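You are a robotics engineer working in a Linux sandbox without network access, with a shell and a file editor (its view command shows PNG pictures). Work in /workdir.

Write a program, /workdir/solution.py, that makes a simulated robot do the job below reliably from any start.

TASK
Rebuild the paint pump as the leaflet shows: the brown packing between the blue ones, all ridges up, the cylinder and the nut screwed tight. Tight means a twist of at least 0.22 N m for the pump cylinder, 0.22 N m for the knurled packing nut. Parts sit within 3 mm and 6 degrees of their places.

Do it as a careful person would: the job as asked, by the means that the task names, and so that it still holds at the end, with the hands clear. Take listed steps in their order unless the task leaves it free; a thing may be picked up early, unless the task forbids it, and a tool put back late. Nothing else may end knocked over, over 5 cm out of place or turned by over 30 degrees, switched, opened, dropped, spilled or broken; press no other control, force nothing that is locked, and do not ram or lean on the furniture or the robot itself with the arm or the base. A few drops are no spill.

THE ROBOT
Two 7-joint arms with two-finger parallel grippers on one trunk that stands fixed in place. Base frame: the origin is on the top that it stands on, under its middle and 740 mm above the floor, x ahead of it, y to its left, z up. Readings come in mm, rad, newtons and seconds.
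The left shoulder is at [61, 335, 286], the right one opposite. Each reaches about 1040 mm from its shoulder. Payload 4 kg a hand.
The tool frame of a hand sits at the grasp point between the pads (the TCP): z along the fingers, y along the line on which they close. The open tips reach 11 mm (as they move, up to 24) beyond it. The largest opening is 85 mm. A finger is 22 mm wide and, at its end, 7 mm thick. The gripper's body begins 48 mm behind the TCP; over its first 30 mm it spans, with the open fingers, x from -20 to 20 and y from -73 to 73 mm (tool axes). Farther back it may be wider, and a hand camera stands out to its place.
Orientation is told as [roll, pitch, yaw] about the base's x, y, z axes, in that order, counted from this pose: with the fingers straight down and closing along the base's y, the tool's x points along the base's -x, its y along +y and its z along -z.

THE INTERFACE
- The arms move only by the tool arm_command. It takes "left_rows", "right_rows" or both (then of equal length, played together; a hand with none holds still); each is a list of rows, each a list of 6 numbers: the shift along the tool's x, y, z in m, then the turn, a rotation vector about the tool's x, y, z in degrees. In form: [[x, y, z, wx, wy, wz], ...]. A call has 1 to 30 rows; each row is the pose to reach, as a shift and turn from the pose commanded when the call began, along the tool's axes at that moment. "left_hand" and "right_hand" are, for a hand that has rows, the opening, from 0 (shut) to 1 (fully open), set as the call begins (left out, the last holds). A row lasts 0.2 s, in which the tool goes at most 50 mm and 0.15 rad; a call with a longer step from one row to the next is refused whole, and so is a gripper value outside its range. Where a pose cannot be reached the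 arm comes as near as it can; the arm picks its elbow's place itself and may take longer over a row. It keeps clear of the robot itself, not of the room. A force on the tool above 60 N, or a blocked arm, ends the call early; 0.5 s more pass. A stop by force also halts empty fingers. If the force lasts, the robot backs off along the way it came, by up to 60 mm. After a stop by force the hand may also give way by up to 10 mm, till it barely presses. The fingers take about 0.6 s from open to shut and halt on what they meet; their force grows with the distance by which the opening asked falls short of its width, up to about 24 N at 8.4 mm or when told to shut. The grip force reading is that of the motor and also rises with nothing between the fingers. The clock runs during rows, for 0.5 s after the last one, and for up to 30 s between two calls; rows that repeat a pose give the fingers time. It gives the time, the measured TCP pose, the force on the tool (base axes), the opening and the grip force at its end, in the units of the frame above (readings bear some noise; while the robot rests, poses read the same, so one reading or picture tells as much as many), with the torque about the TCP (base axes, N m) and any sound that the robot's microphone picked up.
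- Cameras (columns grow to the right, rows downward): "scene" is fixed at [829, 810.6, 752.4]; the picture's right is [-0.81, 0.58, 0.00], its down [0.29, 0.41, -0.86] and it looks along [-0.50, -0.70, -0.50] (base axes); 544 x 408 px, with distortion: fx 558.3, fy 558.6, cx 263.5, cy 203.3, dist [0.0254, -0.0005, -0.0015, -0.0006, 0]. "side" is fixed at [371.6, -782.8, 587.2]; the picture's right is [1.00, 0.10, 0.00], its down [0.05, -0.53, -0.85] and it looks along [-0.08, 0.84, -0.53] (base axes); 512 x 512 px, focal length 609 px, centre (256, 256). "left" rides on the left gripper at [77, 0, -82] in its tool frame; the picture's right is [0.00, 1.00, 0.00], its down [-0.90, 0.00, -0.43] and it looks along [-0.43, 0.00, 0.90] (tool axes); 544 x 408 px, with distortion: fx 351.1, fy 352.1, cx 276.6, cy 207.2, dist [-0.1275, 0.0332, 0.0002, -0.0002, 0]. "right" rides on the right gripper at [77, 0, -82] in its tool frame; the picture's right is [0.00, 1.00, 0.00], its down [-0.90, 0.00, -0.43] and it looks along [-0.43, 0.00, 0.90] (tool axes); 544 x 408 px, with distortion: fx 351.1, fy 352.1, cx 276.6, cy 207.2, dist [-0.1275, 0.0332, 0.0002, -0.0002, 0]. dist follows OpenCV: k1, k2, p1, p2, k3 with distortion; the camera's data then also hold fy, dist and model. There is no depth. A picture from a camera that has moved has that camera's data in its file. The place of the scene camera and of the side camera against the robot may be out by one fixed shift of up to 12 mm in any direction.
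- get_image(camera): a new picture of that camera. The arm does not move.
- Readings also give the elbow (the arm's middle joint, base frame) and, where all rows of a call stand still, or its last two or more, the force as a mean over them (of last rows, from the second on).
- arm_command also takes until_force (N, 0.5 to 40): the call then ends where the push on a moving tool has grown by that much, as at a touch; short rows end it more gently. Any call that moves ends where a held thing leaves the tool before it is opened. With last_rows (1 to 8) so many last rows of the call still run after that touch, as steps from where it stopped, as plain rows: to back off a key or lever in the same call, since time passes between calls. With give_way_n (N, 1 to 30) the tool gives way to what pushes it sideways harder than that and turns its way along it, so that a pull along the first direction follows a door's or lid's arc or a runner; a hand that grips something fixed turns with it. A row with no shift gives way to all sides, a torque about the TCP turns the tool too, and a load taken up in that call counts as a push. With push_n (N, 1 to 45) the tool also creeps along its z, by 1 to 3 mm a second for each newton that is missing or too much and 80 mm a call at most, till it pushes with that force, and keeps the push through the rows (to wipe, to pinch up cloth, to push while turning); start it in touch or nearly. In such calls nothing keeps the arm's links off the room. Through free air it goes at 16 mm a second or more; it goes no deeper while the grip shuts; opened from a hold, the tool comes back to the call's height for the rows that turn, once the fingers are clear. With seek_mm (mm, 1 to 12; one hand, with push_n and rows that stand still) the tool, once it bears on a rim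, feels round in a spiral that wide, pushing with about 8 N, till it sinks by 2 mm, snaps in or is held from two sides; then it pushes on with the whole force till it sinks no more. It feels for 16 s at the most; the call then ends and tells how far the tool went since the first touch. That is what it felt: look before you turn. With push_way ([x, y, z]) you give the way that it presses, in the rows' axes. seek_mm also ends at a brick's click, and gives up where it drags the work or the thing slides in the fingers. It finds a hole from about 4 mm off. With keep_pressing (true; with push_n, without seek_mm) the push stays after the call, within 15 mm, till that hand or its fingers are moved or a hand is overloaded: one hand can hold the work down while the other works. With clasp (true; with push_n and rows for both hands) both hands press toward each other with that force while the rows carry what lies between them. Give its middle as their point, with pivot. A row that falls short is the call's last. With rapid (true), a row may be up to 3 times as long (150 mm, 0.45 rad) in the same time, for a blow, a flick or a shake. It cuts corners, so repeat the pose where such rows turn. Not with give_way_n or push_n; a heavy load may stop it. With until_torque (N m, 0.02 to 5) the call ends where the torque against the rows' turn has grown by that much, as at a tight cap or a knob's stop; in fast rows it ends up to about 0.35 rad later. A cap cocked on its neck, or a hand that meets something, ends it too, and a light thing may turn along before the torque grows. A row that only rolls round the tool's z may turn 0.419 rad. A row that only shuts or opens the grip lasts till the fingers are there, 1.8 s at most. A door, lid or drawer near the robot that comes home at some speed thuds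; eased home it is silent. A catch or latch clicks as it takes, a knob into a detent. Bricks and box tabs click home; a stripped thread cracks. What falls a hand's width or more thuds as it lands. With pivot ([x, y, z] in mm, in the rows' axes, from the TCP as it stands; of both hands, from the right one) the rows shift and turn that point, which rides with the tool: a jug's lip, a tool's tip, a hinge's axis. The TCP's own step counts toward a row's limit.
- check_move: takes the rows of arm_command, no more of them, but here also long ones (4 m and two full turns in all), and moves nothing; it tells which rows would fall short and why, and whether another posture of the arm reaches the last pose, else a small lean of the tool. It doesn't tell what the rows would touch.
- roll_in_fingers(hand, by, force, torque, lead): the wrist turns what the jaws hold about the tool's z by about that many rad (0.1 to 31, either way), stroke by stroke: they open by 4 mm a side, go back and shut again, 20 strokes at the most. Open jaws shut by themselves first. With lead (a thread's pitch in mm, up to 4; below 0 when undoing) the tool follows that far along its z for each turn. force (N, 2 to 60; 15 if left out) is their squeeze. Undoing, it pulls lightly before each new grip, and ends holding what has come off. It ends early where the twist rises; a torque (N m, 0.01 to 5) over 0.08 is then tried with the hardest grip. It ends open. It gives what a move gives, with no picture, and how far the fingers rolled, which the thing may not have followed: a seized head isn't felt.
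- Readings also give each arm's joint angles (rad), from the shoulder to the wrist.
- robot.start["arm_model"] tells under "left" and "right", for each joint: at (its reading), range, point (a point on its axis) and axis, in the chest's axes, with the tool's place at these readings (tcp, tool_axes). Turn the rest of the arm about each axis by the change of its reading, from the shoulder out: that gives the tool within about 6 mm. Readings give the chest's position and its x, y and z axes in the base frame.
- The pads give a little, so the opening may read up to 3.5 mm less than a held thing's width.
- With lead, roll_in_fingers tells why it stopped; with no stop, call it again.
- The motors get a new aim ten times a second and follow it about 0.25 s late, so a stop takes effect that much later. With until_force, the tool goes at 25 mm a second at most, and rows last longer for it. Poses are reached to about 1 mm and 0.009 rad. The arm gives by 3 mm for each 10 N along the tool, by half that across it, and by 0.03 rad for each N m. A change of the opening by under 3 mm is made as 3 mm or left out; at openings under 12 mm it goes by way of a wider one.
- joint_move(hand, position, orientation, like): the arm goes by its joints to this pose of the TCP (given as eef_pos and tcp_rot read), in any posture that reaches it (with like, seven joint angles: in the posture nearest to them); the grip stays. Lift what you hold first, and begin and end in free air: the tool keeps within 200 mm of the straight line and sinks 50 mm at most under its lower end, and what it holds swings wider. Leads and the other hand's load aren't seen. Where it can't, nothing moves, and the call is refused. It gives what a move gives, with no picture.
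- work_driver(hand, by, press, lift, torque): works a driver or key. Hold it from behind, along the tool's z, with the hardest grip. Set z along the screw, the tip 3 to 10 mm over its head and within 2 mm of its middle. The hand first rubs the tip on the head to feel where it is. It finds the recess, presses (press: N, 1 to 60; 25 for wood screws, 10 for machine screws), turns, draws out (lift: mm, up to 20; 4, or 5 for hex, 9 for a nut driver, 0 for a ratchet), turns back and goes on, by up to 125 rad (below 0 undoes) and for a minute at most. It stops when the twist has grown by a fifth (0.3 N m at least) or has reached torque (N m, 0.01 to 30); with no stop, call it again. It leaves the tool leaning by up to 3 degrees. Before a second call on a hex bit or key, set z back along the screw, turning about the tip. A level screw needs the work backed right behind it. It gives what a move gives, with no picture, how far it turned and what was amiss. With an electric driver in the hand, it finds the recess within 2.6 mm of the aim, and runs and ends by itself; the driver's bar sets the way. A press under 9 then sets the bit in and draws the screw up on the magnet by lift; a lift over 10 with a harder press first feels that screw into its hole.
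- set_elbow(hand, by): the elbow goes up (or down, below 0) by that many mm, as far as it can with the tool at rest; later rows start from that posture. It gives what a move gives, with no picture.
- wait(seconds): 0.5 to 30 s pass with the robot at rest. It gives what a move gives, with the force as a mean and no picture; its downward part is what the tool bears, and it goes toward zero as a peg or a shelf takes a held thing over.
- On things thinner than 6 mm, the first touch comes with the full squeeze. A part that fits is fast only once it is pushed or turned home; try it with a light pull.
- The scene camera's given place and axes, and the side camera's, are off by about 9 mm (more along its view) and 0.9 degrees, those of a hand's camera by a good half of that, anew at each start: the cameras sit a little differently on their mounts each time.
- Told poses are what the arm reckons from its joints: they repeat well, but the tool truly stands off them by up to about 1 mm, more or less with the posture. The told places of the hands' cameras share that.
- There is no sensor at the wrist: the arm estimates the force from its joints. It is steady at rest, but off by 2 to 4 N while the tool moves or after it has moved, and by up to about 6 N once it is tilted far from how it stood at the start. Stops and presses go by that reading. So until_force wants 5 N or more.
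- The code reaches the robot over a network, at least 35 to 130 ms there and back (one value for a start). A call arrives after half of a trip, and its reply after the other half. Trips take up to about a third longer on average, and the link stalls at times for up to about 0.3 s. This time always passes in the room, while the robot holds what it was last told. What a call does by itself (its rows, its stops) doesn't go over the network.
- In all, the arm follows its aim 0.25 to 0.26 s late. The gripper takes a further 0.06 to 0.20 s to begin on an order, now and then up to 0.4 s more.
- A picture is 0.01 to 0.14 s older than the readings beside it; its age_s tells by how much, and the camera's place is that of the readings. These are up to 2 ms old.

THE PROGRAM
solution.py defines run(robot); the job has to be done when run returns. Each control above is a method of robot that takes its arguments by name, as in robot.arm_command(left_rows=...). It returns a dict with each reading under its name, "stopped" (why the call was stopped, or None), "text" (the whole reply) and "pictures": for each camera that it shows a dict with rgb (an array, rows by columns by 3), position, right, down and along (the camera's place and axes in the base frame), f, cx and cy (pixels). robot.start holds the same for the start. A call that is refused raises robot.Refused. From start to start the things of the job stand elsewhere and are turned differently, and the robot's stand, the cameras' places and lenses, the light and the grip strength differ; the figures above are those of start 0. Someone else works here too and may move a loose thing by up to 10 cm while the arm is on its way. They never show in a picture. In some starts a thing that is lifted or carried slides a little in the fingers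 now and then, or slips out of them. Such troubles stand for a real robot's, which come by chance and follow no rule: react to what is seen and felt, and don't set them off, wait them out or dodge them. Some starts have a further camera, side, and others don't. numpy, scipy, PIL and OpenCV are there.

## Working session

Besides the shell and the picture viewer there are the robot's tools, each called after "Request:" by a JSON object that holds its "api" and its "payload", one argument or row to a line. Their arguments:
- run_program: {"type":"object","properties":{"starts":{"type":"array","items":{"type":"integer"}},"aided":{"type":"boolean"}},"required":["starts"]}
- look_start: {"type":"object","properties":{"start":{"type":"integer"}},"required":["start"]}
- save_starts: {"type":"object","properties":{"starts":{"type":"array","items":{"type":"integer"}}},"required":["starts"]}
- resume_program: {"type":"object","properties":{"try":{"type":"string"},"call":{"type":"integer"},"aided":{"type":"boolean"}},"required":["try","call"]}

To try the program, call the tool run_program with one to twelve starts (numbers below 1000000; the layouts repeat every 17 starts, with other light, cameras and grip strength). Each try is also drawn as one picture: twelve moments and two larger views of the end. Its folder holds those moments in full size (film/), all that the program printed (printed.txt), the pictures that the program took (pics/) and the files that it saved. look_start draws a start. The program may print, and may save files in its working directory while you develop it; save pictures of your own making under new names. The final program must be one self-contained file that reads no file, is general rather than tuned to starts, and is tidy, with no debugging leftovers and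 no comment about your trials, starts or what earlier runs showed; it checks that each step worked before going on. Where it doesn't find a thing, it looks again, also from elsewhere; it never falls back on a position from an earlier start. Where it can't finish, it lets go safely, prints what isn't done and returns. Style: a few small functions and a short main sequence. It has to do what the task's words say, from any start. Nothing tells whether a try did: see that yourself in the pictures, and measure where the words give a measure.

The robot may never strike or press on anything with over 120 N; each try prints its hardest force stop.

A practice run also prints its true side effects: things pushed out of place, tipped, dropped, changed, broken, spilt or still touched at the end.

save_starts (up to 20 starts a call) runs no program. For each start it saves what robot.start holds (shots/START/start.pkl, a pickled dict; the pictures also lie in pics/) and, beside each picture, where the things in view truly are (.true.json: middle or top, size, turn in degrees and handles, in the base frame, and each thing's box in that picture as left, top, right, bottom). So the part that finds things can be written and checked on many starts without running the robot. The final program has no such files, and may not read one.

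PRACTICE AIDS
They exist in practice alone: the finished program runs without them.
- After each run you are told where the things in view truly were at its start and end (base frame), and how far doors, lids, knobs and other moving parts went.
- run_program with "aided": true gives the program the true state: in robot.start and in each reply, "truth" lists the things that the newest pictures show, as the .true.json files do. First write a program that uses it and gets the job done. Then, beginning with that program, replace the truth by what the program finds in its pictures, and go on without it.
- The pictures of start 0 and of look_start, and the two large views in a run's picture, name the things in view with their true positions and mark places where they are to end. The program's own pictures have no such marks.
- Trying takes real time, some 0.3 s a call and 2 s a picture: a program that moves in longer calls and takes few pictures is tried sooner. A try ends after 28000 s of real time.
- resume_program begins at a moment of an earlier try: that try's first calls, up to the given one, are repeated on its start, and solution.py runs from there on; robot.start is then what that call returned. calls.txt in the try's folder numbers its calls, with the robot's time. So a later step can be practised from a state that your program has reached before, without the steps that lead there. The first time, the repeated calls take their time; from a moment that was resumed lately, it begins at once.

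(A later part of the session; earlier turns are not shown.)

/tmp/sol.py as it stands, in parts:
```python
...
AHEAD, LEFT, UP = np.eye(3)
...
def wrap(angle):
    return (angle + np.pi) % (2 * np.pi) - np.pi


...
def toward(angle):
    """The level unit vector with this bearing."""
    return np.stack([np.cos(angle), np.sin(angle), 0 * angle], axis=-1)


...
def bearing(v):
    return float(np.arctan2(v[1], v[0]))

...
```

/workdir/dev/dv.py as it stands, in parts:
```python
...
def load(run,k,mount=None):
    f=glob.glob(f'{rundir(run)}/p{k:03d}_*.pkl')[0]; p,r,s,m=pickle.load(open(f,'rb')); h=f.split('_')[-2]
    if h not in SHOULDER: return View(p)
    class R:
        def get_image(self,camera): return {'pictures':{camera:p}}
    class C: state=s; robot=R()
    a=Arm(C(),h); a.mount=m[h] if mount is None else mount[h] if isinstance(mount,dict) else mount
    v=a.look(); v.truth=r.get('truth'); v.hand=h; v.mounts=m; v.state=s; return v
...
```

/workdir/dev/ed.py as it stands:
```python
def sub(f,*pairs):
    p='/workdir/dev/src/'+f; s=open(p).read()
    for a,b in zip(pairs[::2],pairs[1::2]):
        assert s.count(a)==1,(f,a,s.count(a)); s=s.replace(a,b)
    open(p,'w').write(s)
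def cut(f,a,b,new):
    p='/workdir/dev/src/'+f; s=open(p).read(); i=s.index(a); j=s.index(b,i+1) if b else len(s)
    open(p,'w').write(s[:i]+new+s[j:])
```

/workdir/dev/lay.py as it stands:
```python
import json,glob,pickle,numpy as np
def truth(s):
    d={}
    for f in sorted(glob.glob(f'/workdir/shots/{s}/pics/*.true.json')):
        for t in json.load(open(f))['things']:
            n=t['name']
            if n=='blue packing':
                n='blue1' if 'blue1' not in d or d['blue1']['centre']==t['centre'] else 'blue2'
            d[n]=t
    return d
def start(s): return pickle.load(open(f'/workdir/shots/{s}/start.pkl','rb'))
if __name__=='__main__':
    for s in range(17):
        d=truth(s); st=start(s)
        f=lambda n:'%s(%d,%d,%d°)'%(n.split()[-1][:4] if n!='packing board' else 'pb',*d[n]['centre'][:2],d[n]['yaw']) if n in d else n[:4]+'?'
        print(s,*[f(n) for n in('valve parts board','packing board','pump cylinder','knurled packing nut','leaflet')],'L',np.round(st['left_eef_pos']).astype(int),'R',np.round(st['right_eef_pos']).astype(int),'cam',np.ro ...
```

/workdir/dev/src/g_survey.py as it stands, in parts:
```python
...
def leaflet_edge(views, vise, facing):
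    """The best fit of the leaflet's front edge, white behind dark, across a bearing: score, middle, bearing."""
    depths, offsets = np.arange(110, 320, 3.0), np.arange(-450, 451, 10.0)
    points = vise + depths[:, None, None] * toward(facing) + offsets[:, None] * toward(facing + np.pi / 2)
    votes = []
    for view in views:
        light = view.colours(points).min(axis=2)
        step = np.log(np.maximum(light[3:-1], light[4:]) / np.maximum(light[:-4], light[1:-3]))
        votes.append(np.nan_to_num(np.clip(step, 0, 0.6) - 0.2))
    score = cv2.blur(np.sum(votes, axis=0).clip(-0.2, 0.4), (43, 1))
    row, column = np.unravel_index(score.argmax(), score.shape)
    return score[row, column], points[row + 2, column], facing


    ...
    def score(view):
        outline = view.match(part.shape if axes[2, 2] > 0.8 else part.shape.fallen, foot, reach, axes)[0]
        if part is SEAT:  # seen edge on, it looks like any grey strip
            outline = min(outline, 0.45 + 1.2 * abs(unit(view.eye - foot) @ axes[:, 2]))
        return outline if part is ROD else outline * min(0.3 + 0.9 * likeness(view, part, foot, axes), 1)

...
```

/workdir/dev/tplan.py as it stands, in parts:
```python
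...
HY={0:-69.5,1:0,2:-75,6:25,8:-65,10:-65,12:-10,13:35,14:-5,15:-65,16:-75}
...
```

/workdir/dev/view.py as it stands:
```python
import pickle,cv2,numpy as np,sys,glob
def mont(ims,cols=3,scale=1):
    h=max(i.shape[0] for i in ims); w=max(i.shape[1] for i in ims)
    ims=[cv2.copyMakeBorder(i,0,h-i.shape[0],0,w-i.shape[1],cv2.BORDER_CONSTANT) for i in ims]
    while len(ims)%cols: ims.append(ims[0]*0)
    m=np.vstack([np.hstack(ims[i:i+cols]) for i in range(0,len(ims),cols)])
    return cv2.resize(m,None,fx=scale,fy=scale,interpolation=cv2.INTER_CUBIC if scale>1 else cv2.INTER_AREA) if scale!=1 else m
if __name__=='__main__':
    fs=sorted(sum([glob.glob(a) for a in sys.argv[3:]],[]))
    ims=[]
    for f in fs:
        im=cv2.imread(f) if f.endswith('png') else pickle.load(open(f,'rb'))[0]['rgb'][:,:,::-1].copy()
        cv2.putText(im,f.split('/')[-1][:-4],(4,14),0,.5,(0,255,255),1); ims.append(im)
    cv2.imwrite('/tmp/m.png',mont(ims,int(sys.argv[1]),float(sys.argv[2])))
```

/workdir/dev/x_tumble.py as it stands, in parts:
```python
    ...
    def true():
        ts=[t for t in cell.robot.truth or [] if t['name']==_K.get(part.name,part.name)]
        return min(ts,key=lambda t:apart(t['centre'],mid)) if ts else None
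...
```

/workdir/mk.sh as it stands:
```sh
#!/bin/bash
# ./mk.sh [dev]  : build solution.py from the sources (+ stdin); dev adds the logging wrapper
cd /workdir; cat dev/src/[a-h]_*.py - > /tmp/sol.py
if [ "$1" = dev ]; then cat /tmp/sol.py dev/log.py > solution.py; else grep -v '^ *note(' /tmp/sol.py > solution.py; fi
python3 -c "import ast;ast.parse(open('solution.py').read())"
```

```bash
cd /workdir; cat dev/src/h_job.py
```

```text
# ---------------------------------------------------------------- picking and placing

LEANS = (0.0, -0.12, 0.12, -0.24, 0.24, 0.36, -0.36, 0.5)
STEEP_LEANS = (-1.05, -0.9, -0.75, -0.5, -0.25, 0.0, 0.25, 0.5, 0.7)  # for parts that have fallen over
FEELING = np.vstack([np.zeros((2, 3)), 1.1 * toward(circle(6)), 2.2 * toward(circle(8))])  # offsets to try


def load_of(part, foot, up):
    radius, height = part.shape.radius, part.shape.height
    inset = min(0.6 * radius, height / 2)
    return Load(foot, up, foot + (inset - part.slack) * up, foot + (height - inset) * up, radius, 30 if part is NUT else part.width)


def grasp_of(part, lie, axes):
    """The load that a hand with these axes takes up: just over the low corner of leaning pads,
    and with the fingertips clear of the bench or the board."""
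    slope, middle = axes[2, 0], part.middle(lie)
    floor = np.clip(lie.foot[2] - part.shape.depth(lie.up), 0, BOARD_TOP)
    corner = max(middle[2] - 8 if lie.tilt else lie.foot[2] + part.grip, floor + 0.5)
    inset = 0.7 / max(abs(slope), 0.7 / 11)
    tips = tip_reach(part.width) * UP - np.sign(slope) * (11 - inset) * AHEAD
    return load_of(part, tips + (lie.foot - at(middle, corner + inset * abs(slope))) @ axes, lie.up @ axes)


def upright_lean(load):
    """The lean of the hand at which its load stands upright."""
    return np.arctan2(-load.up[0], -load.up[2])


def way_down(part, foot, load, axes):
    """Poses from well over a place down to where the load's foot is there."""
    grasp = foot - axes @ load.foot
    close = grasp + (part.slack + 20) * UP
    return [(close - share * 85 * axes[:, 2], axes) for share in (1, 0.66, 0.33, 0)] + [(grasp, axes)]


def place_way(part, pump, load, axes):
    """Poses from over the pump down to where a part is let go."""
    return [(at(pump, z) - axes @ load.foot, axes) for z in (part.rim + part.slack + 25, part.let_go)]


def grasps(arm, part, lean, sides, alone=False):
    """The stances over a part from which an arm can take it, and the load that it then has."""
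    def way(axes):
        return way_down(part, lie.foot, grasp_of(part, lie, axes), axes)

    def snags(axes):
        """The cost of fingers that meet a board, close where they did in vain, or close askew."""
        half, tip = part.opening / 2, tip_reach(part.opening)
        tips = product((-13, -4, 4, 13), (-half - 9, 1 - half, half - 1, half + 9), (tip, tip - 8, tip - 16))
        tips = way(axes)[-1][0] + np.array(list(tips)) @ axes.T
        return np.maximum(arm.cell.floor(tips) - tips[:, 2], 0).sum() + 8 * (axes[:, 1] @ arm.cell.missed) ** 2 + 140 * (axes[:, 1] @ lie.up) ** 2

    lie = arm.cell.loose[part]
    load = grasp_of(part, lie, hand_axes(sides[0], lean))
    stances = arm.stances(arm.space(part.opening, load, [part], alone), way, [lean], sides)
    return ranked(s._replace(cost=s.cost + snags(s.axes)) for s in stances), load


def plans(cell, part):
    """The arms, leans and sides with which an upright part can be both taken and fitted, the best first."""
    found = []
    for lean, arm in product(LEANS, cell.arms.values()):
        picks, load = grasps(arm, part, lean, SIDES, alone=True)
        space = arm.space(part.opening, load, [part, HOUSING], alone=True)
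        places = picks and arm.stances(space, lambda axes: place_way(part, cell.vise, load, axes), [lean])
        if places:
            cost = (30 if part is SEAT else 16) * abs(lean) + (arm is not cell.busy) + picks[0].cost + places[0].cost
            found.append((cost, arm, lean, SIDES, place))
    return [plan[1:] for plan in sorted(found, key=lambda plan: plan[0])]


def righting_lean(part, load):
    """The lean at which to set a load down, and how far from upright that leaves it:
    so that it topples onto its foot, or else on its side."""
    goal = upright_lean(load)
    new = np.clip(goal, -1.1, 0.87)
    if abs(goal - new) > np.arctan2(part.shape.radius - 2, part.shape.height / 2):
        new = np.clip(goal - np.sign(goal) * np.pi / 2, -1.1, 0.87)
    return new, abs(goal - new)


def righting_plans(cell, part):
    """The arms, leans and sides with which a fallen part can be taken and turned toward upright, the best first."""
    lie, found = cell.loose[part], []
    choices = bearing(lie.up) + np.add.outer([0, np.pi], [0, -0.3, 0.3]) if 0 < lie.tilt < 3 else [SIDES]
    for lean, arm, sides in product(STEEP_LEANS, cell.arms.values(), choices):
        picks, load = grasps(arm, part, lean, sides, alone=True)
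        if picks:
            new, left = righting_lean(part, load)
            cost = 25 * left + 3 * (lean ** 2 + new ** 2) + (arm is not cell.busy) + picks[0].cost
            found.append((cost, arm, lean, sides, lay_down))
    return [plan[1:] for plan in sorted(found, key=lambda plan: plan[0])]


def choose(cell, part):
    """The plans for a part as it lies; where there are none, the fingers may come closer to low things."""
    for margin in (8, 0):
        cell.margin = margin
        found = (not cell.loose[part].tilt and plans(cell, part)) or righting_plans(cell, part)
        if found:
            return found
    raise Lost(f"no hand can take the {part.name} where it seems to lie")


def spot(arm, part, reach):
    """Find a part close to where it is taken to be; gives the way down to it."""
    view, axes, lie = arm.look(), arm.aim[1], arm.cell.loose[part]
    fix = locate(view, part.shape.fallen if lie.tilt else part.shape, lie.foot, reach, axes=lie.axes)._replace(axes=lie.axes)
    note('spot', part.name, fix.foot, (fix.foot - lie.foot).round(1), round(fix.score, 2), round(likeness(view, part, fix.foot), 2))
    if fix.score < (0.35 if part is ROD else 0.45):
        raise Lost(f"the {part.name} is not where it was")
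    arm.cell.loose[part] = fix
    return [tcp for tcp, _ in way_down(part, fix.foot, grasp_of(part, fix, axes), axes)]


def pick(arm, part):
    """From a stance over a part, take it and lift it."""
    arm.move(spot(arm, part, 12)[-2])
    hover, *_, close, grasp = spot(arm, part, 3)
    arm.settle(grasp, step=5, until_force=9)
    lie = arm.cell.loose[part]
    load = load_of(part, (lie.foot - arm.tcp) @ arm.axes * [1, 0, 1], unit(lie.up @ arm.aim[1] * [1, 0, 1]))
    short = length(arm.tcp - grasp)
    if short < BOARD_TOP + 2:
        arm.grip(0, rows=4)
    if abs(arm.width + 0.5 - part.width) > 2.5:
        arm.cell.missed = arm.axes[:, 1]
        raise (NoWay if short > 3 else Lost)(f"the fingers missed the {part.name}")
    arm.load = load
    del arm.cell.loose[part]
    arm.move(close, step=6, hold=0)
    arm.move(hover)


def check_hold(arm, part):
    """See whether the held part has slid. The picture leaves its distance in doubt; things mostly slide down."""
    if part is BALL:
        return
    view, (radius, height) = arm.look(), part.shape.edges[0]
    foot = view.tcp + view.tool_axes @ arm.load.foot
    fix = locate(view, part.shape, foot - (part.slack / 2 - 2) * UP, 4, rise=part.slack / 2 + 2, lean=0.02)
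    top = fix.foot + height * fix.up
    slide, ray, along = top - height * UP - foot, unit(top - view.eye), np.cross(view.tool_axes[:, 1], UP)
    slide -= np.clip(slide @ along / (ray @ along), -55 / radius, 55 / radius) * ray
    note('inhand', part.name, arm.load.foot, slide @ view.tool_axes, np.degrees(fix.axes[:2, 2]).round(1), round(fix.score, 2))
    if fix.score < 0.35:
        raise NoWay(f"the {part.name} sits askew in the fingers")
    if length(slide) > 2.5:
        arm.load = load_of(part, arm.load.foot + slide @ view.tool_axes * [1, 0, 1], arm.load.up)


def place(arm, part):
    """Carry the held part to the pump and lower it, feeling for the way in."""
    def over(place, z):
        return at(place, z) - arm.aim[1] @ arm.load.foot

    def foot():
        return arm.tcp + arm.axes @ arm.load.foot

    check_hold(arm, part)
    space = arm.space(part.opening, without=[HOUSING])
    arm.travel(arm.stances(space, lambda axes: place_way(part, arm.pump, arm.load, axes), [upright_lean(arm.load)]))
    for offset in FEELING:
        if not offset.any():
            arm.move(place_way(part, arm.pump, arm.load, arm.aim[1])[0][0])
            check_hold(arm, part)
        if arm.settle(over(arm.pump + offset, part.rim + 3), step=5, until_force=9):
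            arm.move(arm.aim[0] - (part.rim + 3 - part.let_go) * UP, step=2.5, until_force=6)
        if foot()[2] > part.past and part in STROKES:
            check_hold(arm, part)
        note('lowered', part.name, foot() - at(arm.pump, 0), offset)
        if foot()[2] < part.past:
            return
        arm.move(over(foot(), max(part.rim, foot()[2]) + 3), step=10, hold=0)
    arm.move(over(arm.pump, part.rim + part.slack + 25))
    raise NoWay(f"the {part.name} does not go in")


def lay_down(arm, part):
    """Set the held part down on the bare bench, as near to upright as the hand can lean; failing that, below the hand."""
    def way(axes, spot):
        up, corners = axes @ arm.load.up, np.array([list(product(*box.T)) for box in hand_boxes(0)])
        under = (arm.load.foot - corners) @ axes[2]
        level = max(part.shape.depth(up), under[0].max() + 1.5, under[1:].max() + BOARD_TOP + 3)
        return way_down(part, at(spot - part.shape.height / 2 * up, level), arm.load, axes)

    lean, space = -np.arcsin(arm.aim[1][2, 0]), arm.space(part.opening)
    for new in (righting_lean(part, arm.load)[0], lean):
        with suppress(NoWay):
            axes = arm.travel(ranked(
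                s._replace(cost=s.cost + rank + CHANCE.uniform(0, 4)) for rank, spot in enumerate(arm.cell.free_spots(arm.tcp))
                for s in arm.stances(space, lambda axes: way(axes, spot), [new]))).axes
            arm.move(arm.tcp + 85 * axes[:, 2], until_force=9)
            break
    arm.move(at(arm.aim[0], way(arm.aim[1], arm.tcp)[-1][0][2]), step=4, until_force=6)


def transfer(part, arm, lean, sides, deliver):
    """Take a part and deliver it. However that ends, the hand is left empty and the part's last place is noted."""
    arm.other.park()
    arm.cell.busy = arm
    arm.grip(part.opening)
    arm.travel(grasps(arm, part, lean, sides)[0])
    try:
        pick(arm, part)
        deliver(arm, part)
    except NoWay:
        if arm.load is not NO_LOAD:
            lay_down(arm, part)
        raise
    finally:
        arm.cell.loose.setdefault(part, Fix(at(arm.tcp + arm.axes @ arm.load.foot, 0), pointing(arm.axes @ arm.load.up)))
        arm.withdraw(part.width + 9)


def seated(arm, part, level):
    """Whether a part is seen to sit in the pump at a height; in doubt it is looked at from other sides."""
    foot, shape = at(arm.pump, level), SEAT_HOLE if part is SEAT else part.shape
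    distance = 190 if part.rim < 100 and part is not CYLINDER else 210
    for view in views_round(arm, foot + shape.height * UP, distance, SLANTS if part is SEAT else OVERHEAD):
        note('inspect', part.name, locate(view, shape, foot, 3).foot - foot, round(view.match(shape, foot, 1)[0], 2), round(likeness(view, part, foot), 2))
        clear = max(part.clear, view.match(BARE_HOLE, foot, 1)[0] * (part is SEAT))
        if view.match(shape, foot, 1)[0] >= clear and (part.tint == STEEL or likeness(view, part, foot) > 0.2):
            return True
    return False


def fit(cell, part):
    """Bring a part into the pump. Where a plan fails the next is tried; a part that is gone is looked for."""
    level, failed, tried = part.home + THREAD_TRAVEL * (part in STROKES), 0, []
    cell.missed, cell.deadline = np.zeros(3), cell.state["clock"] + 1200
    for _ in range(16):
        lie = cell.loose[part]
        try:
            choices = choose(cell, part)
            transfer(part, *choices[failed % len(choices)])
        except NoWay as trouble:
            print(f"Trying another way: {trouble}.")
            failed += 1
            if cell.loose[part] is lie:
                continue
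        except (Lost, Slipped) as trouble:
            print(f"Looking again: {trouble}.")
            if isinstance(trouble, Lost):
                tried.append(part.middle(lie))
        if apart(cell.loose[part].foot, cell.vise) < 45:
            cell.top = max(cell.top, level + part.shape.height)
            if seated(cell.busy, part, level):
                del cell.loose[part]
                return
        search(cell, part, tried)
    raise Trouble(f"the {part.name} can't be brought into the pump")


# ---------------------------------------------------------------- screwing

STROKES = {CYLINDER: 9, NUT: 7}  # to run them down their threads
STROKE, THREAD_TRAVEL, PITCH, TORQUE = 2.8, 6.3, 2, 0.28


def stroke(arm, opening):
    """Grip, turn clockwise while following the thread down, let go and turn back."""
    tcp, axes = arm.aim
    arm.through([arm.aim] * 3 + [(tcp - UP, axes @ spin(UP, a)) for a in [*np.linspace(0, STROKE, 8), STROKE]], 0)
    turn = bearing(arm.aim[1][:, 0] @ axes)
    arm.through([arm.aim] * 2 + [(tcp, axes @ spin(UP, a)) for a in np.linspace(turn, 0, 8)], opening)


def screw(arm, part):
    """Run a part down its thread and tighten it; tells whether the twist reached TORQUE."""
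    def way(axes):
        return [(tcp + 70 * UP, axes)] + [(tcp, axes @ spin(UP, angle)) for angle in np.linspace(0, STROKE, 8)]

    tcp = at(arm.pump, part.home + part.grip + tip_reach(part.width))
    arm.grip(part.opening)
    axes = arm.travel(arm.stances(arm.space(without=[HOUSING]), way)).axes
    try:
        for strokes in (STROKES[part], 2, 2, 4):
            arm.settle(tcp, axes=axes, step=20, opening=part.opening)
            for _ in range(strokes):
                stroke(arm, part.opening)
            arm.move(arm.aim[0], axes @ spin(UP, STROKE / 2 - 0.4))
            reply = arm.call("roll_in_fingers", hand=arm.hand, by=0.5, force=30, lead=PITCH, torque=TORQUE)
            arm.aim = arm.tcp, arm.axes
            if "rose to the torque" in reply["text"]:
                return True
        return False
    finally:
        arm.withdraw(part.opening)


def tighten(cell, part):
    for arm in (cell.busy, cell.busy.other):
        with suppress(NoWay):
            arm.other.park()
            cell.busy = arm
            if screw(arm, part) and seated(arm, part, part.home):
                return
    raise Trouble(f"the {part.name} is not both down and tight")


def run(robot):
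    cell, done = Cell(robot), 0
    try:
        survey(cell)
        for done, part in enumerate(PARTS):
            fit(cell, part)
            if part in STROKES:
                tighten(cell, part)
        print("The pump is rebuilt.")
    except (Trouble, robot.Refused) as trouble:
        print(f"Stopped: {trouble}. Not done: {', '.join(part.name for part in PARTS[done:])}.")
    for arm in cell.arms.values():
        arm.park()
```

```bash
cd /workdir; cat dev/tsurvey.py; ls runs | tail -30; for d in runs/032_* runs/037_*; do echo $d; grep -E '^ *(\S+ )?(vise|leaflet)' $d/log.txt | sed 's/np.float64//g' | cut -c1-170; done
```

```text
"""survey motions offline with faked vision"""
import sys,time; sys.path.insert(0,'/workdir'); sys.path.insert(0,'/workdir/dev')
import solution as S
from solution import *
from lay import *
import tplan
for s in map(int,sys.argv[1:]):
    _,w=tplan.world(s%17); r=tplan.Fake(start(s)); c=Cell(r); t=time.time(); log=[]
    def get_image(camera):
        a=c.arms[camera]; ax=a.axes@CAMERA_AXES; p=dict(r.start['pictures'][camera]); p.update(position=a.tcp+a.axes@CAMERA,right=ax[:,0],down=ax[:,1],along=ax[:,2]); log.append(camera[0]); return {'pictures':{camera:p}}
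    r.get_image=get_image
    r.arm_command=lambda **k:{**r.s,'stopped':None,'text':''}
    S.locate=lambda view,shape,foot,*a,**k:Fix(w.vise,score=.8)
    S.View.edges_near=lambda *a:None
    S.solve_mount=lambda views,edges,mount,foot:(mount,w.vise,.3)
    S.plate_bearing=lambda *a:bearing(w.back)%np.pi
    def fl(cell,views,plate): cell.back,cell.leaflet=w.back,w.leaflet; log.append('|'); return True
    S.find_leaflet=fl
    def fp(cell,views):
        log.append('|')
        for g in [*BOARDS,[CYLINDER],[NUT]]:
            if np.mean([min(2,sum(v.shows(v.project(w.laid[p]+p.shape.height*UP)) and length(v.eye-w.laid[p])<650 for v in views)) for p in g if p in w.laid])>1.5:
                cell.laid.update({p:w.laid.get(p,w.vise) for p in g}); cell.loose.update({p:w.loose[p] for p in g if p in w.laid})
    S.find_parts=fp
    for p in (CYLINDER,NUT): w.laid.setdefault(p,w.vise+[0,100,0]); w.loose.setdefault(p,Fix(w.laid[p]))
    try: survey(c); out='ok'
    except Trouble as e: out=f'!! {e}'
    print(s,s%17,''.join(log),out,f'moves {r.n} {time.time()-t:.0f}s',{h:np.sign(a.joints[[1,3,5]]).astype(int).tolist() for h,a in c.arms.items()},flush=True)
030_start3
030_start7
031_start0
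031_start14
031_start3
031_start9
032_start34
032_start35
032_start36
032_start37
032_start38
032_start39
032_start40
032_start41
033_start37
034_start37
035_start37
036_start37
037_start42
037_start43
037_start44
037_start45
037_start46
037_start47
037_start48
037_start49
037_start50
037_start52
037_start54
037_start58
runs/032_start34
   # vise [105.22 -74.84   0.  ] [111.43 -78.08   2.63] 0.7985899448394775
   # leaflet 0.27666187 [-89.01   3.97   0.  ] 182.2918311805233 0.0
   # leaflet 0.35335916 [-88.89  11.28   0.  ] 182.2918311805233 0.0
runs/032_start35
   # vise [130.91  -9.48   0.  ] [116.27 -19.7    2.05] 0.7973300218582153
   # leaflet 0.33119366 [-66.89  36.65   0.  ] 181.14591559026164 0.0
   # leaflet 0.293451 [-71.3   35.69   0.  ] 181.14591559026164 0.0
runs/032_start36
   # vise [136.89 -80.71   0.  ] [119.6  -68.21   2.2 ] 0.8353796601295471
   # leaflet 0.24493213 [-72.85 -86.7    0.  ] 176.56225322921506 0.0
   # leaflet 0.36183035 [-76.08 -81.98   0.  ] 177.7081688194767 0.0
runs/032_start37
   # vise [ 284.29 -289.49    0.  ] [ 284.29 -313.6    -4.83] 0.7664398550987244
   # leaflet 0.3383842 [338.58 -96.62   0.  ] 40.41633763895341 45.0
   # leaflet 0.4 [350.13 -87.12   0.  ] 39.27042204869176 45.0
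runs/032_start38
   # vise [ 317.44 -321.17    0.  ] [ 293.58 -310.1     4.34] 0.7703844308853149
   # leaflet 0.35803843 [ 457.14 -257.49    0.  ] 38.27042204869176 44.0
   # leaflet 0.4 [ 463.03 -270.47    0.  ] 38.27042204869176 44.0
runs/032_start39
   # vise [ 309.98 -333.04    0.  ] [ 294.41 -317.92   -4.66] 0.7832480072975159
   # leaflet 0.27845114 [ 476.74 -161.21    0.  ] 57.60507149287811 45.0
   # leaflet 0.3255814 [ 470.23 -155.45    0.  ] 56.45915590261646 45.0
runs/032_start40
   # vise [130.46  -1.96   0.  ] [115.73  30.65  -0.52] 0.8271275162696838
   # leaflet 0.4 [165.69 492.67   0.  ] 159.37351937529036 0.0
   # leaflet 0.25548238 [170.4  491.97   0.  ] 158.22760378502872 0.0
runs/032_start41
   # vise [ 285.83 -310.33    0.  ] [ 291.72 -318.98    6.78] 0.8221253752708435
   # leaflet 0.34559754 [ 535.65 -245.26    0.  ] 52.87549354156988 46.0
   # leaflet 0.3885803 [ 533.93 -245.57    0.  ] 52.87549354156988 46.0
runs/037_start42
   # vise [114.78 -86.6    0.  ] [116.77 -68.7    1.72] 0.7547961473464966
   # leaflet 0.304151 [ -85.25 -138.88    0.  ] 174.27042204869176 0.0
   # leaflet 0.3343376 [ -87.07 -140.23    0.  ] 174.27042204869176 0.0
runs/037_start43
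   # vise [ 266.91 -340.1     0.  ] [ 293.85 -321.      2.65] 0.7604596018791199
   # leaflet 0.29468864 [ 487.03 -192.71    0.  ] 48.583662361046585 44.0
   # leaflet 0.3878958 [ 484.4  -189.06    0.  ] 48.583662361046585 44.0
runs/037_start44
   # vise [122.27 -46.77   0.  ] [121.07 -67.49   0.63] 0.8088305592536926
   # leaflet 0.21726805 [-97.74 -60.6    0.  ] 183.43774677078494 0.0
   # leaflet 0.31816617 [-107.59  -67.15    0.  ] 184.58366236104658 0.0
runs/037_start45
   # vise [ 318.72 -369.88    0.  ] [ 296.9  -309.96   -2.3 ] 0.7928032279014587
   # leaflet 0.27981752 [ 423.05 -162.58    0.  ] 49.43774677078494 46.0
   # leaflet 0.3570094 [ 426.83 -165.13    0.  ] 48.291831180523296 46.0
runs/037_start46
   # vise [104.76 -16.08   0.  ] [109.79 -22.07  -0.34] 0.8441532850265503
   # leaflet 0.2999321 [ -87.96 -143.4     0.  ] 174.41633763895342 179.0
   # leaflet 0.2591641 [ -85.66 -141.35    0.  ] 174.41633763895342 179.0
runs/037_start47
   # vise [118.39  63.68   0.  ] [115.63  31.76   5.45] 0.8175225257873535
   # leaflet 0.21500184 [ 126.06 -378.57    0.  ] 199.62648062470964 179.0
   # leaflet 0.32083064 [-107.73   48.65    0.  ] 188.16732472209318 179.0
runs/037_start48
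   # vise [121.53 113.78   0.  ] [116.91  30.17   0.54] 0.826137363910675
   # leaflet 0.36900696 [-85.85 166.14   0.  ] 181.14591559026164 0.0
   # leaflet 0.30575266 [-91.04 171.85   0.  ] 182.2918311805233 0.0
runs/037_start49
   # vise [135.25 -26.29   0.  ] [121.42 -64.9   -1.64] 0.8215192556381226
   # leaflet 0.20067094 [-117.3   -88.01    0.  ] 190.3132403123548 0.0
   # leaflet 0.31956327 [-110.75 -151.99    0.  ] 192.6050714928781 0.0
runs/037_start50
   # vise [145.41 -36.29   0.  ] [111.99 -71.28  -2.35] 0.8403961658477783
   # leaflet 0.3316544 [ -91.55 -147.79    0.  ] 184.58366236104658 0.0
   # leaflet 0.35631672 [ -85.14 -168.96    0.  ] 185.72957795130824 0.0
runs/037_start52
   # vise [109.21 -20.2    0.  ] [121.85 -21.76  -3.23] 0.8389412760734558
   # leaflet 0.30063578 [-59.27  31.5    0.  ] 182.14591559026164 1.0
   # leaflet 0.28329995 [-70.8   36.86   0.  ] 181.0 1.0
runs/037_start54
   # vise [ 281.4  -330.92    0.  ] [ 290.92 -319.71    9.03] 0.7566825151443481
   # leaflet 0.387397 [351.84 -85.84   0.  ] 40.0 40.0
   # leaflet 0.4 [343.28 -81.65   0.  ] 38.85408440973835 40.0
runs/037_start58
   # vise [ 300.47 -315.75    0.  ] [ 295.96 -315.67    0.26] 0.78730708360672
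   # leaflet 0.3819989 [ 537.71 -243.11    0.  ] 53.16732472209317 44.0
   # leaflet 0.3939694 [ 527.07 -243.07    0.  ] 52.021409131831525 44.0
```

```bash
cd /workdir; cat dev/lay.py | head -60; cat dev/tplan.py | head -50; ls shots | tr '\n' ' '; python3 - <<'E'
import json,glob
f=sorted(glob.glob('shots/0/pics/*.true.json'))
print(f)
d=json.load(open(f[0]))
print(type(d), [ (x.get('name') if isinstance(x,dict) else x) for x in (d if isinstance(d,list) else d.get('things',d))])
E
```

```text
import json,glob,pickle,numpy as np
def truth(s):
    d={}
    for f in sorted(glob.glob(f'/workdir/shots/{s}/pics/*.true.json')):
        for t in json.load(open(f))['things']:
            n=t['name']
            if n=='blue packing':
                n='blue1' if 'blue1' not in d or d['blue1']['centre']==t['centre'] else 'blue2'
            d[n]=t
    return d
def start(s): return pickle.load(open(f'/workdir/shots/{s}/start.pkl','rb'))
if __name__=='__main__':
    for s in range(17):
        d=truth(s); st=start(s)
        f=lambda n:'%s(%d,%d,%d°)'%(n.split()[-1][:4] if n!='packing board' else 'pb',*d[n]['centre'][:2],d[n]['yaw']) if n in d else n[:4]+'?'
        print(s,*[f(n) for n in('valve parts board','packing board','pump cylinder','knurled packing nut','leaflet')],'L',np.round(st['left_eef_pos']).astype(int),'R',np.round(st['right_eef_pos']).astype(int),'cam',np.round(st['pictures']['scene']['position']).astype(int))
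import sys,time; sys.path.insert(0,'/workdir'); sys.path.insert(0,'/workdir/dev')
from solution import *
from lay import *
np.set_printoptions(precision=2,suppress=True,linewidth=200)
B=[3,4,5,7,9,11]
HY={0:-69.5,1:0,2:-75,6:25,8:-65,10:-65,12:-10,13:35,14:-5,15:-65,16:-75}
VB={3:(120,-150,-35),4:(113,-141,-40),5:(170,-85,-75),7:(90,-155,-45),9:(170,-115,-45),11:(110,-125,-72)}
NAMES=dict(zip(PARTS,['valve seat','valve ball','ball guide','black seal','pump cylinder','piston rod','green gland','blue1','brown packing','blue2','brass gland','knurled packing nut']))
Z=dict(zip(PARTS,[19,18,9,19,0,9,19,19,19,19,19,0]))
class Fake:
    Refused=KeyError
    def __init__(s,st): s.start=dict(st); s.s=s.start; s.n=0; s.log=[]; s.path=0
    def joint_move(s,hand,position,like,orientation):
        s.path+=np.abs(np.array(like)-s.s[hand+'_joint angles']).max()
        s.s={**s.s,hand+'_eef_pos':position,hand+'_joint angles':like,hand+'_tcp_rot':orientation}; s.n+=1; s.log.append(like); return s.s
def leaflet(c,yaw,back):
    al=toward(yaw); b=np.cross(UP,al); b*=np.sign(b@back)
    return np.vstack([beads(at(c+b*(-96+z*.58+12)-al*205,z),at(c+b*(-96+z*.58+12)+al*205,z),16) for z in np.arange(0,266,26.)])
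def world(s):
    d=truth(s); r=Fake(start(s)); c=Cell(r)
    c.vise=np.array([292,-315,0.]) if s in B else np.array([116,HY[s],0.]); c.back=toward(np.pi/4) if s in B else -AHEAD
    lf=d.get('leaflet',{'centre':[-181,c.vise[1],0],'yaw':90}); c.leaflet=leaflet(np.array(lf['centre'],float),np.radians(lf['yaw']),c.back)
    for p in PARTS:
        if NAMES[p] in d: c.laid[p]=at(d[NAMES[p]]['centre'],Z[p]); c.loose[p]=Fix(c.laid[p])
    return r,c
if __name__=='__main__':
  for s in map(int,sys.argv[1:]):
    r,c=world(s); last=None; print('start',s,[p.name for p in PARTS if p not in c.loose]); t=time.time()
    for arm in (c.arms['right'],c.arms['left']):
        arm.other.park() if arm.hand=='left' else 0; n=r.n
        st=arm.stances(arm.space(),lambda ax:[(at(c.vise,200),ax)],(0,-.2,.2)); r.log=[]; st=arm.travel(st); c.busy=arm
    for p in PARTS:
        if p not in c.loose: continue
        try:
            arm,lean,sides,_=plans(c,p)[0]; n=r.n; out=''
            arm.other.park()
            if r.n>n: out+=f' park {arm.other.tcp.round()} n{r.n-n}'; n=r.n
            sts,load=grasps(arm,p,lean,sides)
            c.busy=arm; r.s[arm.hand+'_gripper_width']=p.opening
            st=arm.travel(sts); n1=r.n-n; n=r.n; c.loose.pop(p); held=arm.load=load
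            r.s[arm.hand+'_gripper_width']=p.width
            s2=arm.travel(arm.stances(arm.space(p.opening,without=[HOUSING]),lambda ax:place_way(p,c.vise,held,ax),[lean])); arm.load=NO_LOAD
            c.top=max(c.top,p.home+p.shape.height)
            s3=arm.space().stance([(s2.tcp+40*UP,s2.axes)],arm.joints)
            if s3.cost<np.inf: arm.swing(s3.joints,s3.tcp,s3.axes); r.n-=1
            if st.cost+s2.cost>8 or st is not sts[0] or n1>2 or r.n-n>2 or abs(lean)>.01 or out: print(f'  {p.name[-10:]:10s} {arm.hand[0]} lean {lean:.2f} pick {st.cost:.1f} n{n1}',f'place {s2.cost:.1f} n{r.n-n}',out)
        except Trouble as e: print('  !!',p.name,e); c.loose.pop(p,0)
    print('  time',round(time.time()-t),'path',round(r.path))
0 1 10 1003 1004 1005 1006 1007 1008 1009 1010 1011 1012 1013 1014 1015 1016 1017 1018 1023 1024 1025 1027 1029 1031 1040 1041 1042 1044 1046 1048 1057 1058 1059 1061 1063 1065 1074 1075 1076 1078 1080 1082 11 12 13 14 15 16 2 3 4 5 6 7 8 9 ['shots/0/pics/000_left.true.json', 'shots/0/pics/000_right.true.json', 'shots/0/pics/000_scene.true.json', 'shots/0/pics/000_side.true.json']
<class 'dict'> ['valve seat', 'valve ball', 'ball guide', 'black seal', 'piston rod', 'green gland', 'blue packing', 'brown packing', 'blue packing', 'brass gland', 'pump cylinder', 'knurled packing nut', 'packing board', 'valve parts board']
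```

```bash
cd /workdir; cat > /tmp/lf.py <<'E'
import sys; sys.path.insert(0,'/workdir'); sys.path.insert(0,'/workdir/dev')
from tplan import *
import os
for L in range(17):
    out=[]
    for s in [int(x) for x in os.listdir('shots') if int(x)%17==L]:
        d=truth(s)
        if 'leaflet' in d:
            vise=np.array([292,-315,0.]) if L in B else np.array([116,HY[L],0.]); back=toward(np.pi/4) if L in B else -AHEAD
            c=np.array(d['leaflet']['centre'],float); f=np.radians(d['leaflet']['yaw']); al=toward(f); b=np.cross(UP,al); b*=np.sign(b@back)
            front=c-96*b
            out.append((round((front-vise)@b),round((front-vise)@np.cross(UP,b)),round(np.degrees(wrap(bearing(b)-bearing(back))))))
    print(L,out[:2])
E
python3 /tmp/lf.py
```

```text
0 []
1 []
2 []
3 [(190, 131, -5), (190, 131, -5)]
4 [(161, -77, -5), (161, -77, -5)]
5 [(229, -78, 13), (229, -78, 13)]
6 []
7 [(197, -150, 8), (197, -150, 8)]
8 []
9 [(220, -66, 4), (220, -66, 4)]
10 []
11 [(198, -3, 3), (198, -3, 3)]
12 []
13 []
14 []
15 []
16 []
```

```bash
cd /workdir; ls -t /tmp/*.py | head -5; cat dev/dv.py; cat $(ls -t /tmp/*.py | sed -n 2,3p) | head -60
```

```text
/tmp/lf.py
/tmp/t6.py
/tmp/ts.py
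/tmp/sol.py
/tmp/e.py
import sys,glob,pickle,json; sys.path.insert(0,'/workdir'); sys.path.insert(0,'/workdir/dev')
import types
S=types.ModuleType('S'); exec(''.join(open(f).read() for f in sorted(glob.glob('/workdir/dev/src/[a-h]_*.py'))),S.__dict__); S.note=lambda *a:print('   #',*a)
globals().update({k:v for k,v in S.__dict__.items() if not k.startswith('__')})
from view import mont
np.set_printoptions(precision=2,suppress=True,linewidth=200)
def rundir(run): return glob.glob(f'/workdir/runs/{run:03d}_*')[0]
def load(run,k,mount=None):
    f=glob.glob(f'{rundir(run)}/p{k:03d}_*.pkl')[0]; p,r,s,m=pickle.load(open(f,'rb')); h=f.split('_')[-2]
    if h not in SHOULDER: return View(p)
    class R:
        def get_image(self,camera): return {'pictures':{camera:p}}
    class C: state=s; robot=R()
    a=Arm(C(),h); a.mount=m[h] if mount is None else mount[h] if isinstance(mount,dict) else mount
    v=a.look(); v.truth=r.get('truth'); v.hand=h; v.mounts=m; v.state=s; return v
def show(v,items,centre,half=40,sc=4,gamma=1):
    u,w=np.round(v.project(centre)).astype(int)
    im=cv2.getRectSubPix(v.rgb[:,:,::-1].copy(),(2*half+1,2*half+1),(float(u),float(w)))
    im=cv2.resize(im,None,fx=sc,fy=sc,interpolation=cv2.INTER_CUBIC)
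    if gamma!=1: im=((im/255.)**gamma*255).astype(np.uint8)
    for sh,fx in items:
        _,px,_=v.trace(sh,fx[0],fx[1]); px=px[v.shows(px)]
        for q in (px-[u-half,w-half]+.5)*sc-.5: cv2.circle(im,tuple(np.round(q).astype(int).tolist()),1,(255,0,255),-1)
    return im
def use(run,s):
    import dv; dv.rundir=lambda r=0:f'/workdir/runs/{run:03d}_start{s}'
def notes(run,s,key):
    """(picture number, note line) for notes containing key"""
    n=0; out=[]
    for l in open(f'/workdir/runs/{run:03d}_start{s}/log.txt'):
        w=l.split()
        if len(w)>2 and w[1]=='picture': n=int(w[2])
        elif l.startswith('   #') and key in l: out.append((n,l[5:].strip()))
    return out
import sys; sys.path.insert(0,'/workdir/dev')
from dv import *
import dv,re,glob
for d in sorted(glob.glob('/workdir/runs/03[27]_*'))[int(sys.argv[1])::2]:
    run,s=int(d.split('/')[-1][:3]),int(d.split('start')[1]); use(run,s)
    v=notes(run,s,'vise')[0][1]; vise=at(np.array(re.findall(r'\[(.*?)\]',v)[1].split(),float),0)
    n,l=notes(run,s,'leaflet')[-1]; w=l.replace('[',' ').replace(']',' ').split(); plate=np.radians(float(w[-1])); ref=np.array(w[2:5],float); rf=np.radians(float(w[5]))
    vs=[load(run,k) for k in (1,2,3)]; out=f'{run} {s} {vs[0].hand}'
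    for sel in ([0],[0,1],[0,2],[0,1,2]):
        fits=[leaflet_edge([vs[i] for i in sel],vise,plate+half+turn) for half in (0,np.pi) for turn in np.linspace(-.4,.4,41)]
        sc,m,f=max(fits,key=lambda x:x[0]); out+=f' | {sc:.2f} d{(m-ref)@toward(rf):5.0f} a{(m-ref)@toward(rf+np.pi/2):5.0f} {np.degrees(wrap(f-rf)):4.0f}'
    print(out,flush=True)
"""survey motions offline with faked vision"""
import sys,time; sys.path.insert(0,'/workdir'); sys.path.insert(0,'/workdir/dev')
import solution as S
from solution import *
from lay import *
import tplan
for s in map(int,sys.argv[1:]):
    _,w=tplan.world(s%17); r=tplan.Fake(start(s)); c=Cell(r); t=time.time(); log=[]
    def get_image(camera):
        a=c.arms[camera]; ax=a.axes@CAMERA_AXES; p=dict(r.start['pictures'][camera]); p.update(position=a.tcp+a.axes@CAMERA,right=ax[:,0],down=ax[:,1],along=ax[:,2]); log.append(camera[0]); return {'pictures':{camera:p}}
    r.get_image=get_image
    r.arm_command=lambda **k:{**r.s,'stopped':None,'text':''}
    S.locate=lambda view,shape,foot,*a,**k:Fix(w.vise,score=.8)
    S.View.edges_near=lambda *a:None
    S.solve_mount=lambda views,edges,mount,foot:(mount,w.vise,.3)
    S.plate_bearing=lambda *a:bearing(w.back)%np.pi
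    def fl(cell,views,plate): cell.back,cell.leaflet=w.back,w.leaflet; log.append('|'); return True
    S.find_leaflet=fl
    def fp(cell,views):
        log.append('|')
        for g in [*BOARDS,[CYLINDER],[NUT]]:
            if np.mean([min(2,sum(v.shows(v.project(w.laid[p]+p.shape.height*UP)) and length(v.eye-w.laid[p])<650 for v in views)) for p in g if p in w.laid])>1.5:
                cell.laid.update({p:w.laid.get(p,w.vise) for p in g}); cell.loose.update({p:w.loose[p] for p in g if p in w.laid})
    S.find_parts=fp
    for p in (CYLINDER,NUT): w.laid.setdefault(p,w.vise+[0,100,0]); w.loose.setdefault(p,Fix(w.laid[p]))
    _t=Arm.__dict__["travel"]
    def tr(self,st):
        q=self.joints; n=r.n; t0=time.time()
        try: x=_t(self,st); print(self.hand,"ok",r.n-n,q.round(1),x.joints.round(1),x.tcp.round(),round(x.cost,1),round(time.time()-t0)); return x
        except NoWay: print(self.hand,"FAIL",q.round(1),[(s.joints.round(1).tolist(),s.tcp.round().tolist(),round(float(s.cost),1)) for s in st[:2]],len(st),round(time.time()-t0)); raise
    Arm.travel=tr
    try: survey(c); out='ok'
    except Trouble as e: out=f'!! {e}'
    print(s,s%17,''.join(log),out,f'moves {r.n} {time.time()-t:.0f}s',{h:np.sign(a.joints[[1,3,5]]).astype(int).tolist() for h,a in c.arms.items()},flush=True)
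```

```bash
cd /workdir; python3 - <<'E'
import sys; sys.path.insert(0,'dev')
from ed import *
sub('dev/src/g_survey.py','''    score = cv2.blur(np.sum(votes, axis=0).clip(-0.2, 0.4), (43, 1))
    row, column = np.unravel_index(score.argmax(), score.shape)
    return score[row, column], points[row + 2, column], facing''','''    score = cv2.blur(np.sum(votes, axis=0).clip(-0.2, 0.4), (43, 1))[:, 21:-21]
    row, column = np.unravel_index(score.argmax(), score.shape)
    return score[row, column], points[row + 2, column + 21], facing''')
E
./mk.sh </dev/null; (timeout 550 python3 /tmp/t6.py 0 > /tmp/o0 2>&1 &) ; timeout 550 python3 /tmp/t6.py 1 > /tmp/o1 2>&1; sleep 3; cat /tmp/o0 /tmp/o1 | sort
```

```text
32 34 right | 0.20 d   -1 a   11    1 | 0.29 d    0 a    7    0 | 0.18 d    0 a    7    0 | 0.28 d    0 a    7    0
32 35 right | 0.20 d   -7 a    9    0 | 0.33 d   -4 a   -1    0 | 0.30 d -224 a  513   19 | 0.33 d   -4 a   -1    0
32 36 right | 0.24 d   -7 a   -2    0 | 0.32 d   -6 a    5   -1 | 0.17 d   -7 a   -2    0 | 0.24 d   -3 a    5   -1
32 37 right | 0.27 d  -12 a    6    0 | 0.31 d  -12 a    0    1 | 0.29 d  -12 a    6    0 | 0.34 d  -15 a   -0    1
32 38 right | 0.40 d    8 a    7    1 | 0.38 d    8 a    7    1 | 0.39 d    3 a   14    0 | 0.36 d    3 a   14    0
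32 39 right | 0.21 d   -3 a  -14    2 | 0.26 d   -3 a  -13    0 | 0.25 d   -3 a  -14    2 | 0.28 d   -1 a   -9    1
32 40 right | 0.20 d -313 a  862   40 | 0.40 d    5 a    1    1 | 0.11 d   -1 a   -1    0 | 0.40 d    5 a    1    1
32 41 right | 0.31 d   -1 a   35   -1 | 0.29 d   -1 a   35   -1 | 0.35 d    1 a   -1    0 | 0.35 d    1 a   -1    0
37 42 right | 0.29 d   -2 a   18    0 | 0.33 d   -2 a   -2    0 | 0.26 d   -2 a   -2    0 | 0.30 d   -2 a   -2    0
37 43 right | 0.26 d   -1 a   -4    0 | 0.27 d   -2 a   -9   -1 | 0.29 d   -1 a   -4    0 | 0.29 d   -1 a   -4    0
37 44 left | 0.15 d  -19 a  167    2 | 0.15 d  -19 a  167    2 | 0.19 d  -10 a   -6   -1 | 0.22 d  -10 a   -6   -1
37 45 right | 0.29 d    5 a  -69    0 | 0.29 d   -1 a    5    1 | 0.25 d    2 a   -3   -1 | 0.28 d   -1 a    5    1
37 46 left | 0.15 d    5 a  102    0 | 0.30 d    2 a    2    0 | 0.15 d    5 a  102    0 | 0.30 d    2 a    2    0
37 47 right | 0.22 d -342 a -400  -30 | 0.22 d -171 a  456   11 | 0.11 d    2 a   -3    2 | 0.22 d -171 a  456   11
37 48 left | 0.31 d   -5 a    6   -1 | 0.32 d   -2 a  -60    0 | 0.36 d   -5 a    6   -1 | 0.37 d   -5 a    6   -1
37 49 left | 0.05 d -136 a  432  147 | 0.05 d -136 a  432  147 | 0.20 d   -8 a  -64   -2 | 0.20 d   -8 a  -64   -2
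37 50 left | 0.05 d -225 a  377   17 | 0.05 d -629 a -424  164 | 0.33 d    4 a  -22   -1 | 0.33 d    4 a  -22   -1
37 52 left | 0.31 d  -11 a    6    1 | 0.30 d  -11 a    6    1 | 0.31 d  -11 a    6    1 | 0.30 d  -11 a    6    1
37 54 right | 0.36 d    4 a    1    1 | 0.38 d    4 a    1    1 | 0.37 d    4 a   -9    1 | 0.39 d    4 a   -9    1
37 58 right | 0.32 d    6 a   12    1 | 0.32 d    6 a   12    1 | 0.37 d    7 a   -8    1 | 0.38 d    7 a   -8    1Traceback (most recent call last):
  File "<stdin>", line 3, in <module>
  File "/workdir/dev/ed.py", line 2, in sub
    p='/workdir/dev/src/'+f; s=open(p).read()
                               ~~~~^^^
FileNotFoundError: [Errno 2] No such file or directory: '/workdir/dev/src/dev/src/g_survey.py'
```

```bash
cd /workdir; python3 - <<'E'
import sys; sys.path.insert(0,'dev')
from ed import *
sub('g_survey.py','''    score = cv2.blur(np.sum(votes, axis=0).clip(-0.2, 0.4), (43, 1))
    row, column = np.unravel_index(score.argmax(), score.shape)
    return score[row, column], points[row + 2, column], facing''','''    score = cv2.blur(np.sum(votes, axis=0).clip(-0.2, 0.4), (43, 1))[:, 21:-21]
    row, column = np.unravel_index(score.argmax(), score.shape)
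    return score[row, column], points[row + 2, column + 21], facing''')
E
./mk.sh </dev/null; (timeout 550 python3 /tmp/t6.py 0 > /tmp/o0 2>&1 &) ; timeout 550 python3 /tmp/t6.py 1 > /tmp/o1 2>&1; sleep 3; cat /tmp/o0 /tmp/o1 | sort
```

```text
32 34 right | 0.20 d   -1 a   11    1 | 0.29 d    0 a    7    0 | 0.18 d    0 a    7    0 | 0.28 d    0 a    7    0
32 35 right | 0.20 d   -7 a    9    0 | 0.33 d   -4 a   -1    0 | 0.21 d   -7 a    9    0 | 0.33 d   -4 a   -1    0
32 36 right | 0.24 d   -7 a   -2    0 | 0.32 d   -6 a    5   -1 | 0.17 d   -7 a   -2    0 | 0.24 d   -3 a    5   -1
32 37 right | 0.27 d  -12 a    6    0 | 0.31 d  -12 a    0    1 | 0.29 d  -12 a    6    0 | 0.34 d  -15 a   -0    1
32 38 right | 0.40 d    8 a    7    1 | 0.38 d    8 a    7    1 | 0.39 d    3 a   14    0 | 0.36 d    3 a   14    0
32 39 right | 0.21 d   -3 a  -14    2 | 0.26 d   -3 a  -13    0 | 0.25 d   -3 a  -14    2 | 0.28 d   -1 a   -9    1
32 40 right | 0.06 d   92 a  487   32 | 0.20 d  100 a  464   31 | 0.06 d   92 a  487   32 | 0.20 d  100 a  464   31
32 41 right | 0.31 d   -1 a   35   -1 | 0.29 d   -1 a   35   -1 | 0.35 d    1 a   -1    0 | 0.35 d    1 a   -1    0
37 42 right | 0.29 d   -2 a   18    0 | 0.33 d   -2 a   -2    0 | 0.26 d   -2 a   -2    0 | 0.30 d   -2 a   -2    0
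37 43 right | 0.26 d   -1 a   -4    0 | 0.27 d   -2 a   -9   -1 | 0.29 d   -1 a   -4    0 | 0.29 d   -1 a   -4    0
37 44 left | 0.15 d  -19 a  167    2 | 0.15 d  -19 a  167    2 | 0.19 d  -10 a   -6   -1 | 0.22 d  -10 a   -6   -1
37 45 right | 0.29 d    5 a  -69    0 | 0.29 d   -1 a    5    1 | 0.25 d    2 a   -3   -1 | 0.28 d   -1 a    5    1
37 46 left | 0.15 d    5 a  102    0 | 0.30 d    2 a    2    0 | 0.15 d    5 a  102    0 | 0.30 d    2 a    2    0
37 47 right | 0.10 d   -4 a -122    0 | 0.12 d   -4 a   -2    0 | 0.11 d    2 a   -3    2 | 0.14 d    2 a   -3    2
37 48 left | 0.31 d   -5 a    6   -1 | 0.32 d   -2 a  -60    0 | 0.36 d   -5 a    6   -1 | 0.37 d   -5 a    6   -1
37 49 left | 0.03 d  -16 a -123    8 | 0.03 d  -16 a -123    8 | 0.20 d   -8 a  -64   -2 | 0.20 d   -8 a  -64   -2
37 50 left | 0.01 d   51 a   72  -21 | 0.01 d  -12 a  111  -18 | 0.33 d    4 a  -22   -1 | 0.33 d    4 a  -22   -1
37 52 left | 0.31 d  -11 a    6    1 | 0.30 d  -11 a    6    1 | 0.31 d  -11 a    6    1 | 0.30 d  -11 a    6    1
37 54 right | 0.36 d    4 a    1    1 | 0.38 d    4 a    1    1 | 0.37 d    4 a   -9    1 | 0.39 d    4 a   -9    1
37 58 right | 0.32 d    6 a   12    1 | 0.32 d    6 a   12    1 | 0.37 d    7 a   -8    1 | 0.38 d    7 a   -8    1
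```

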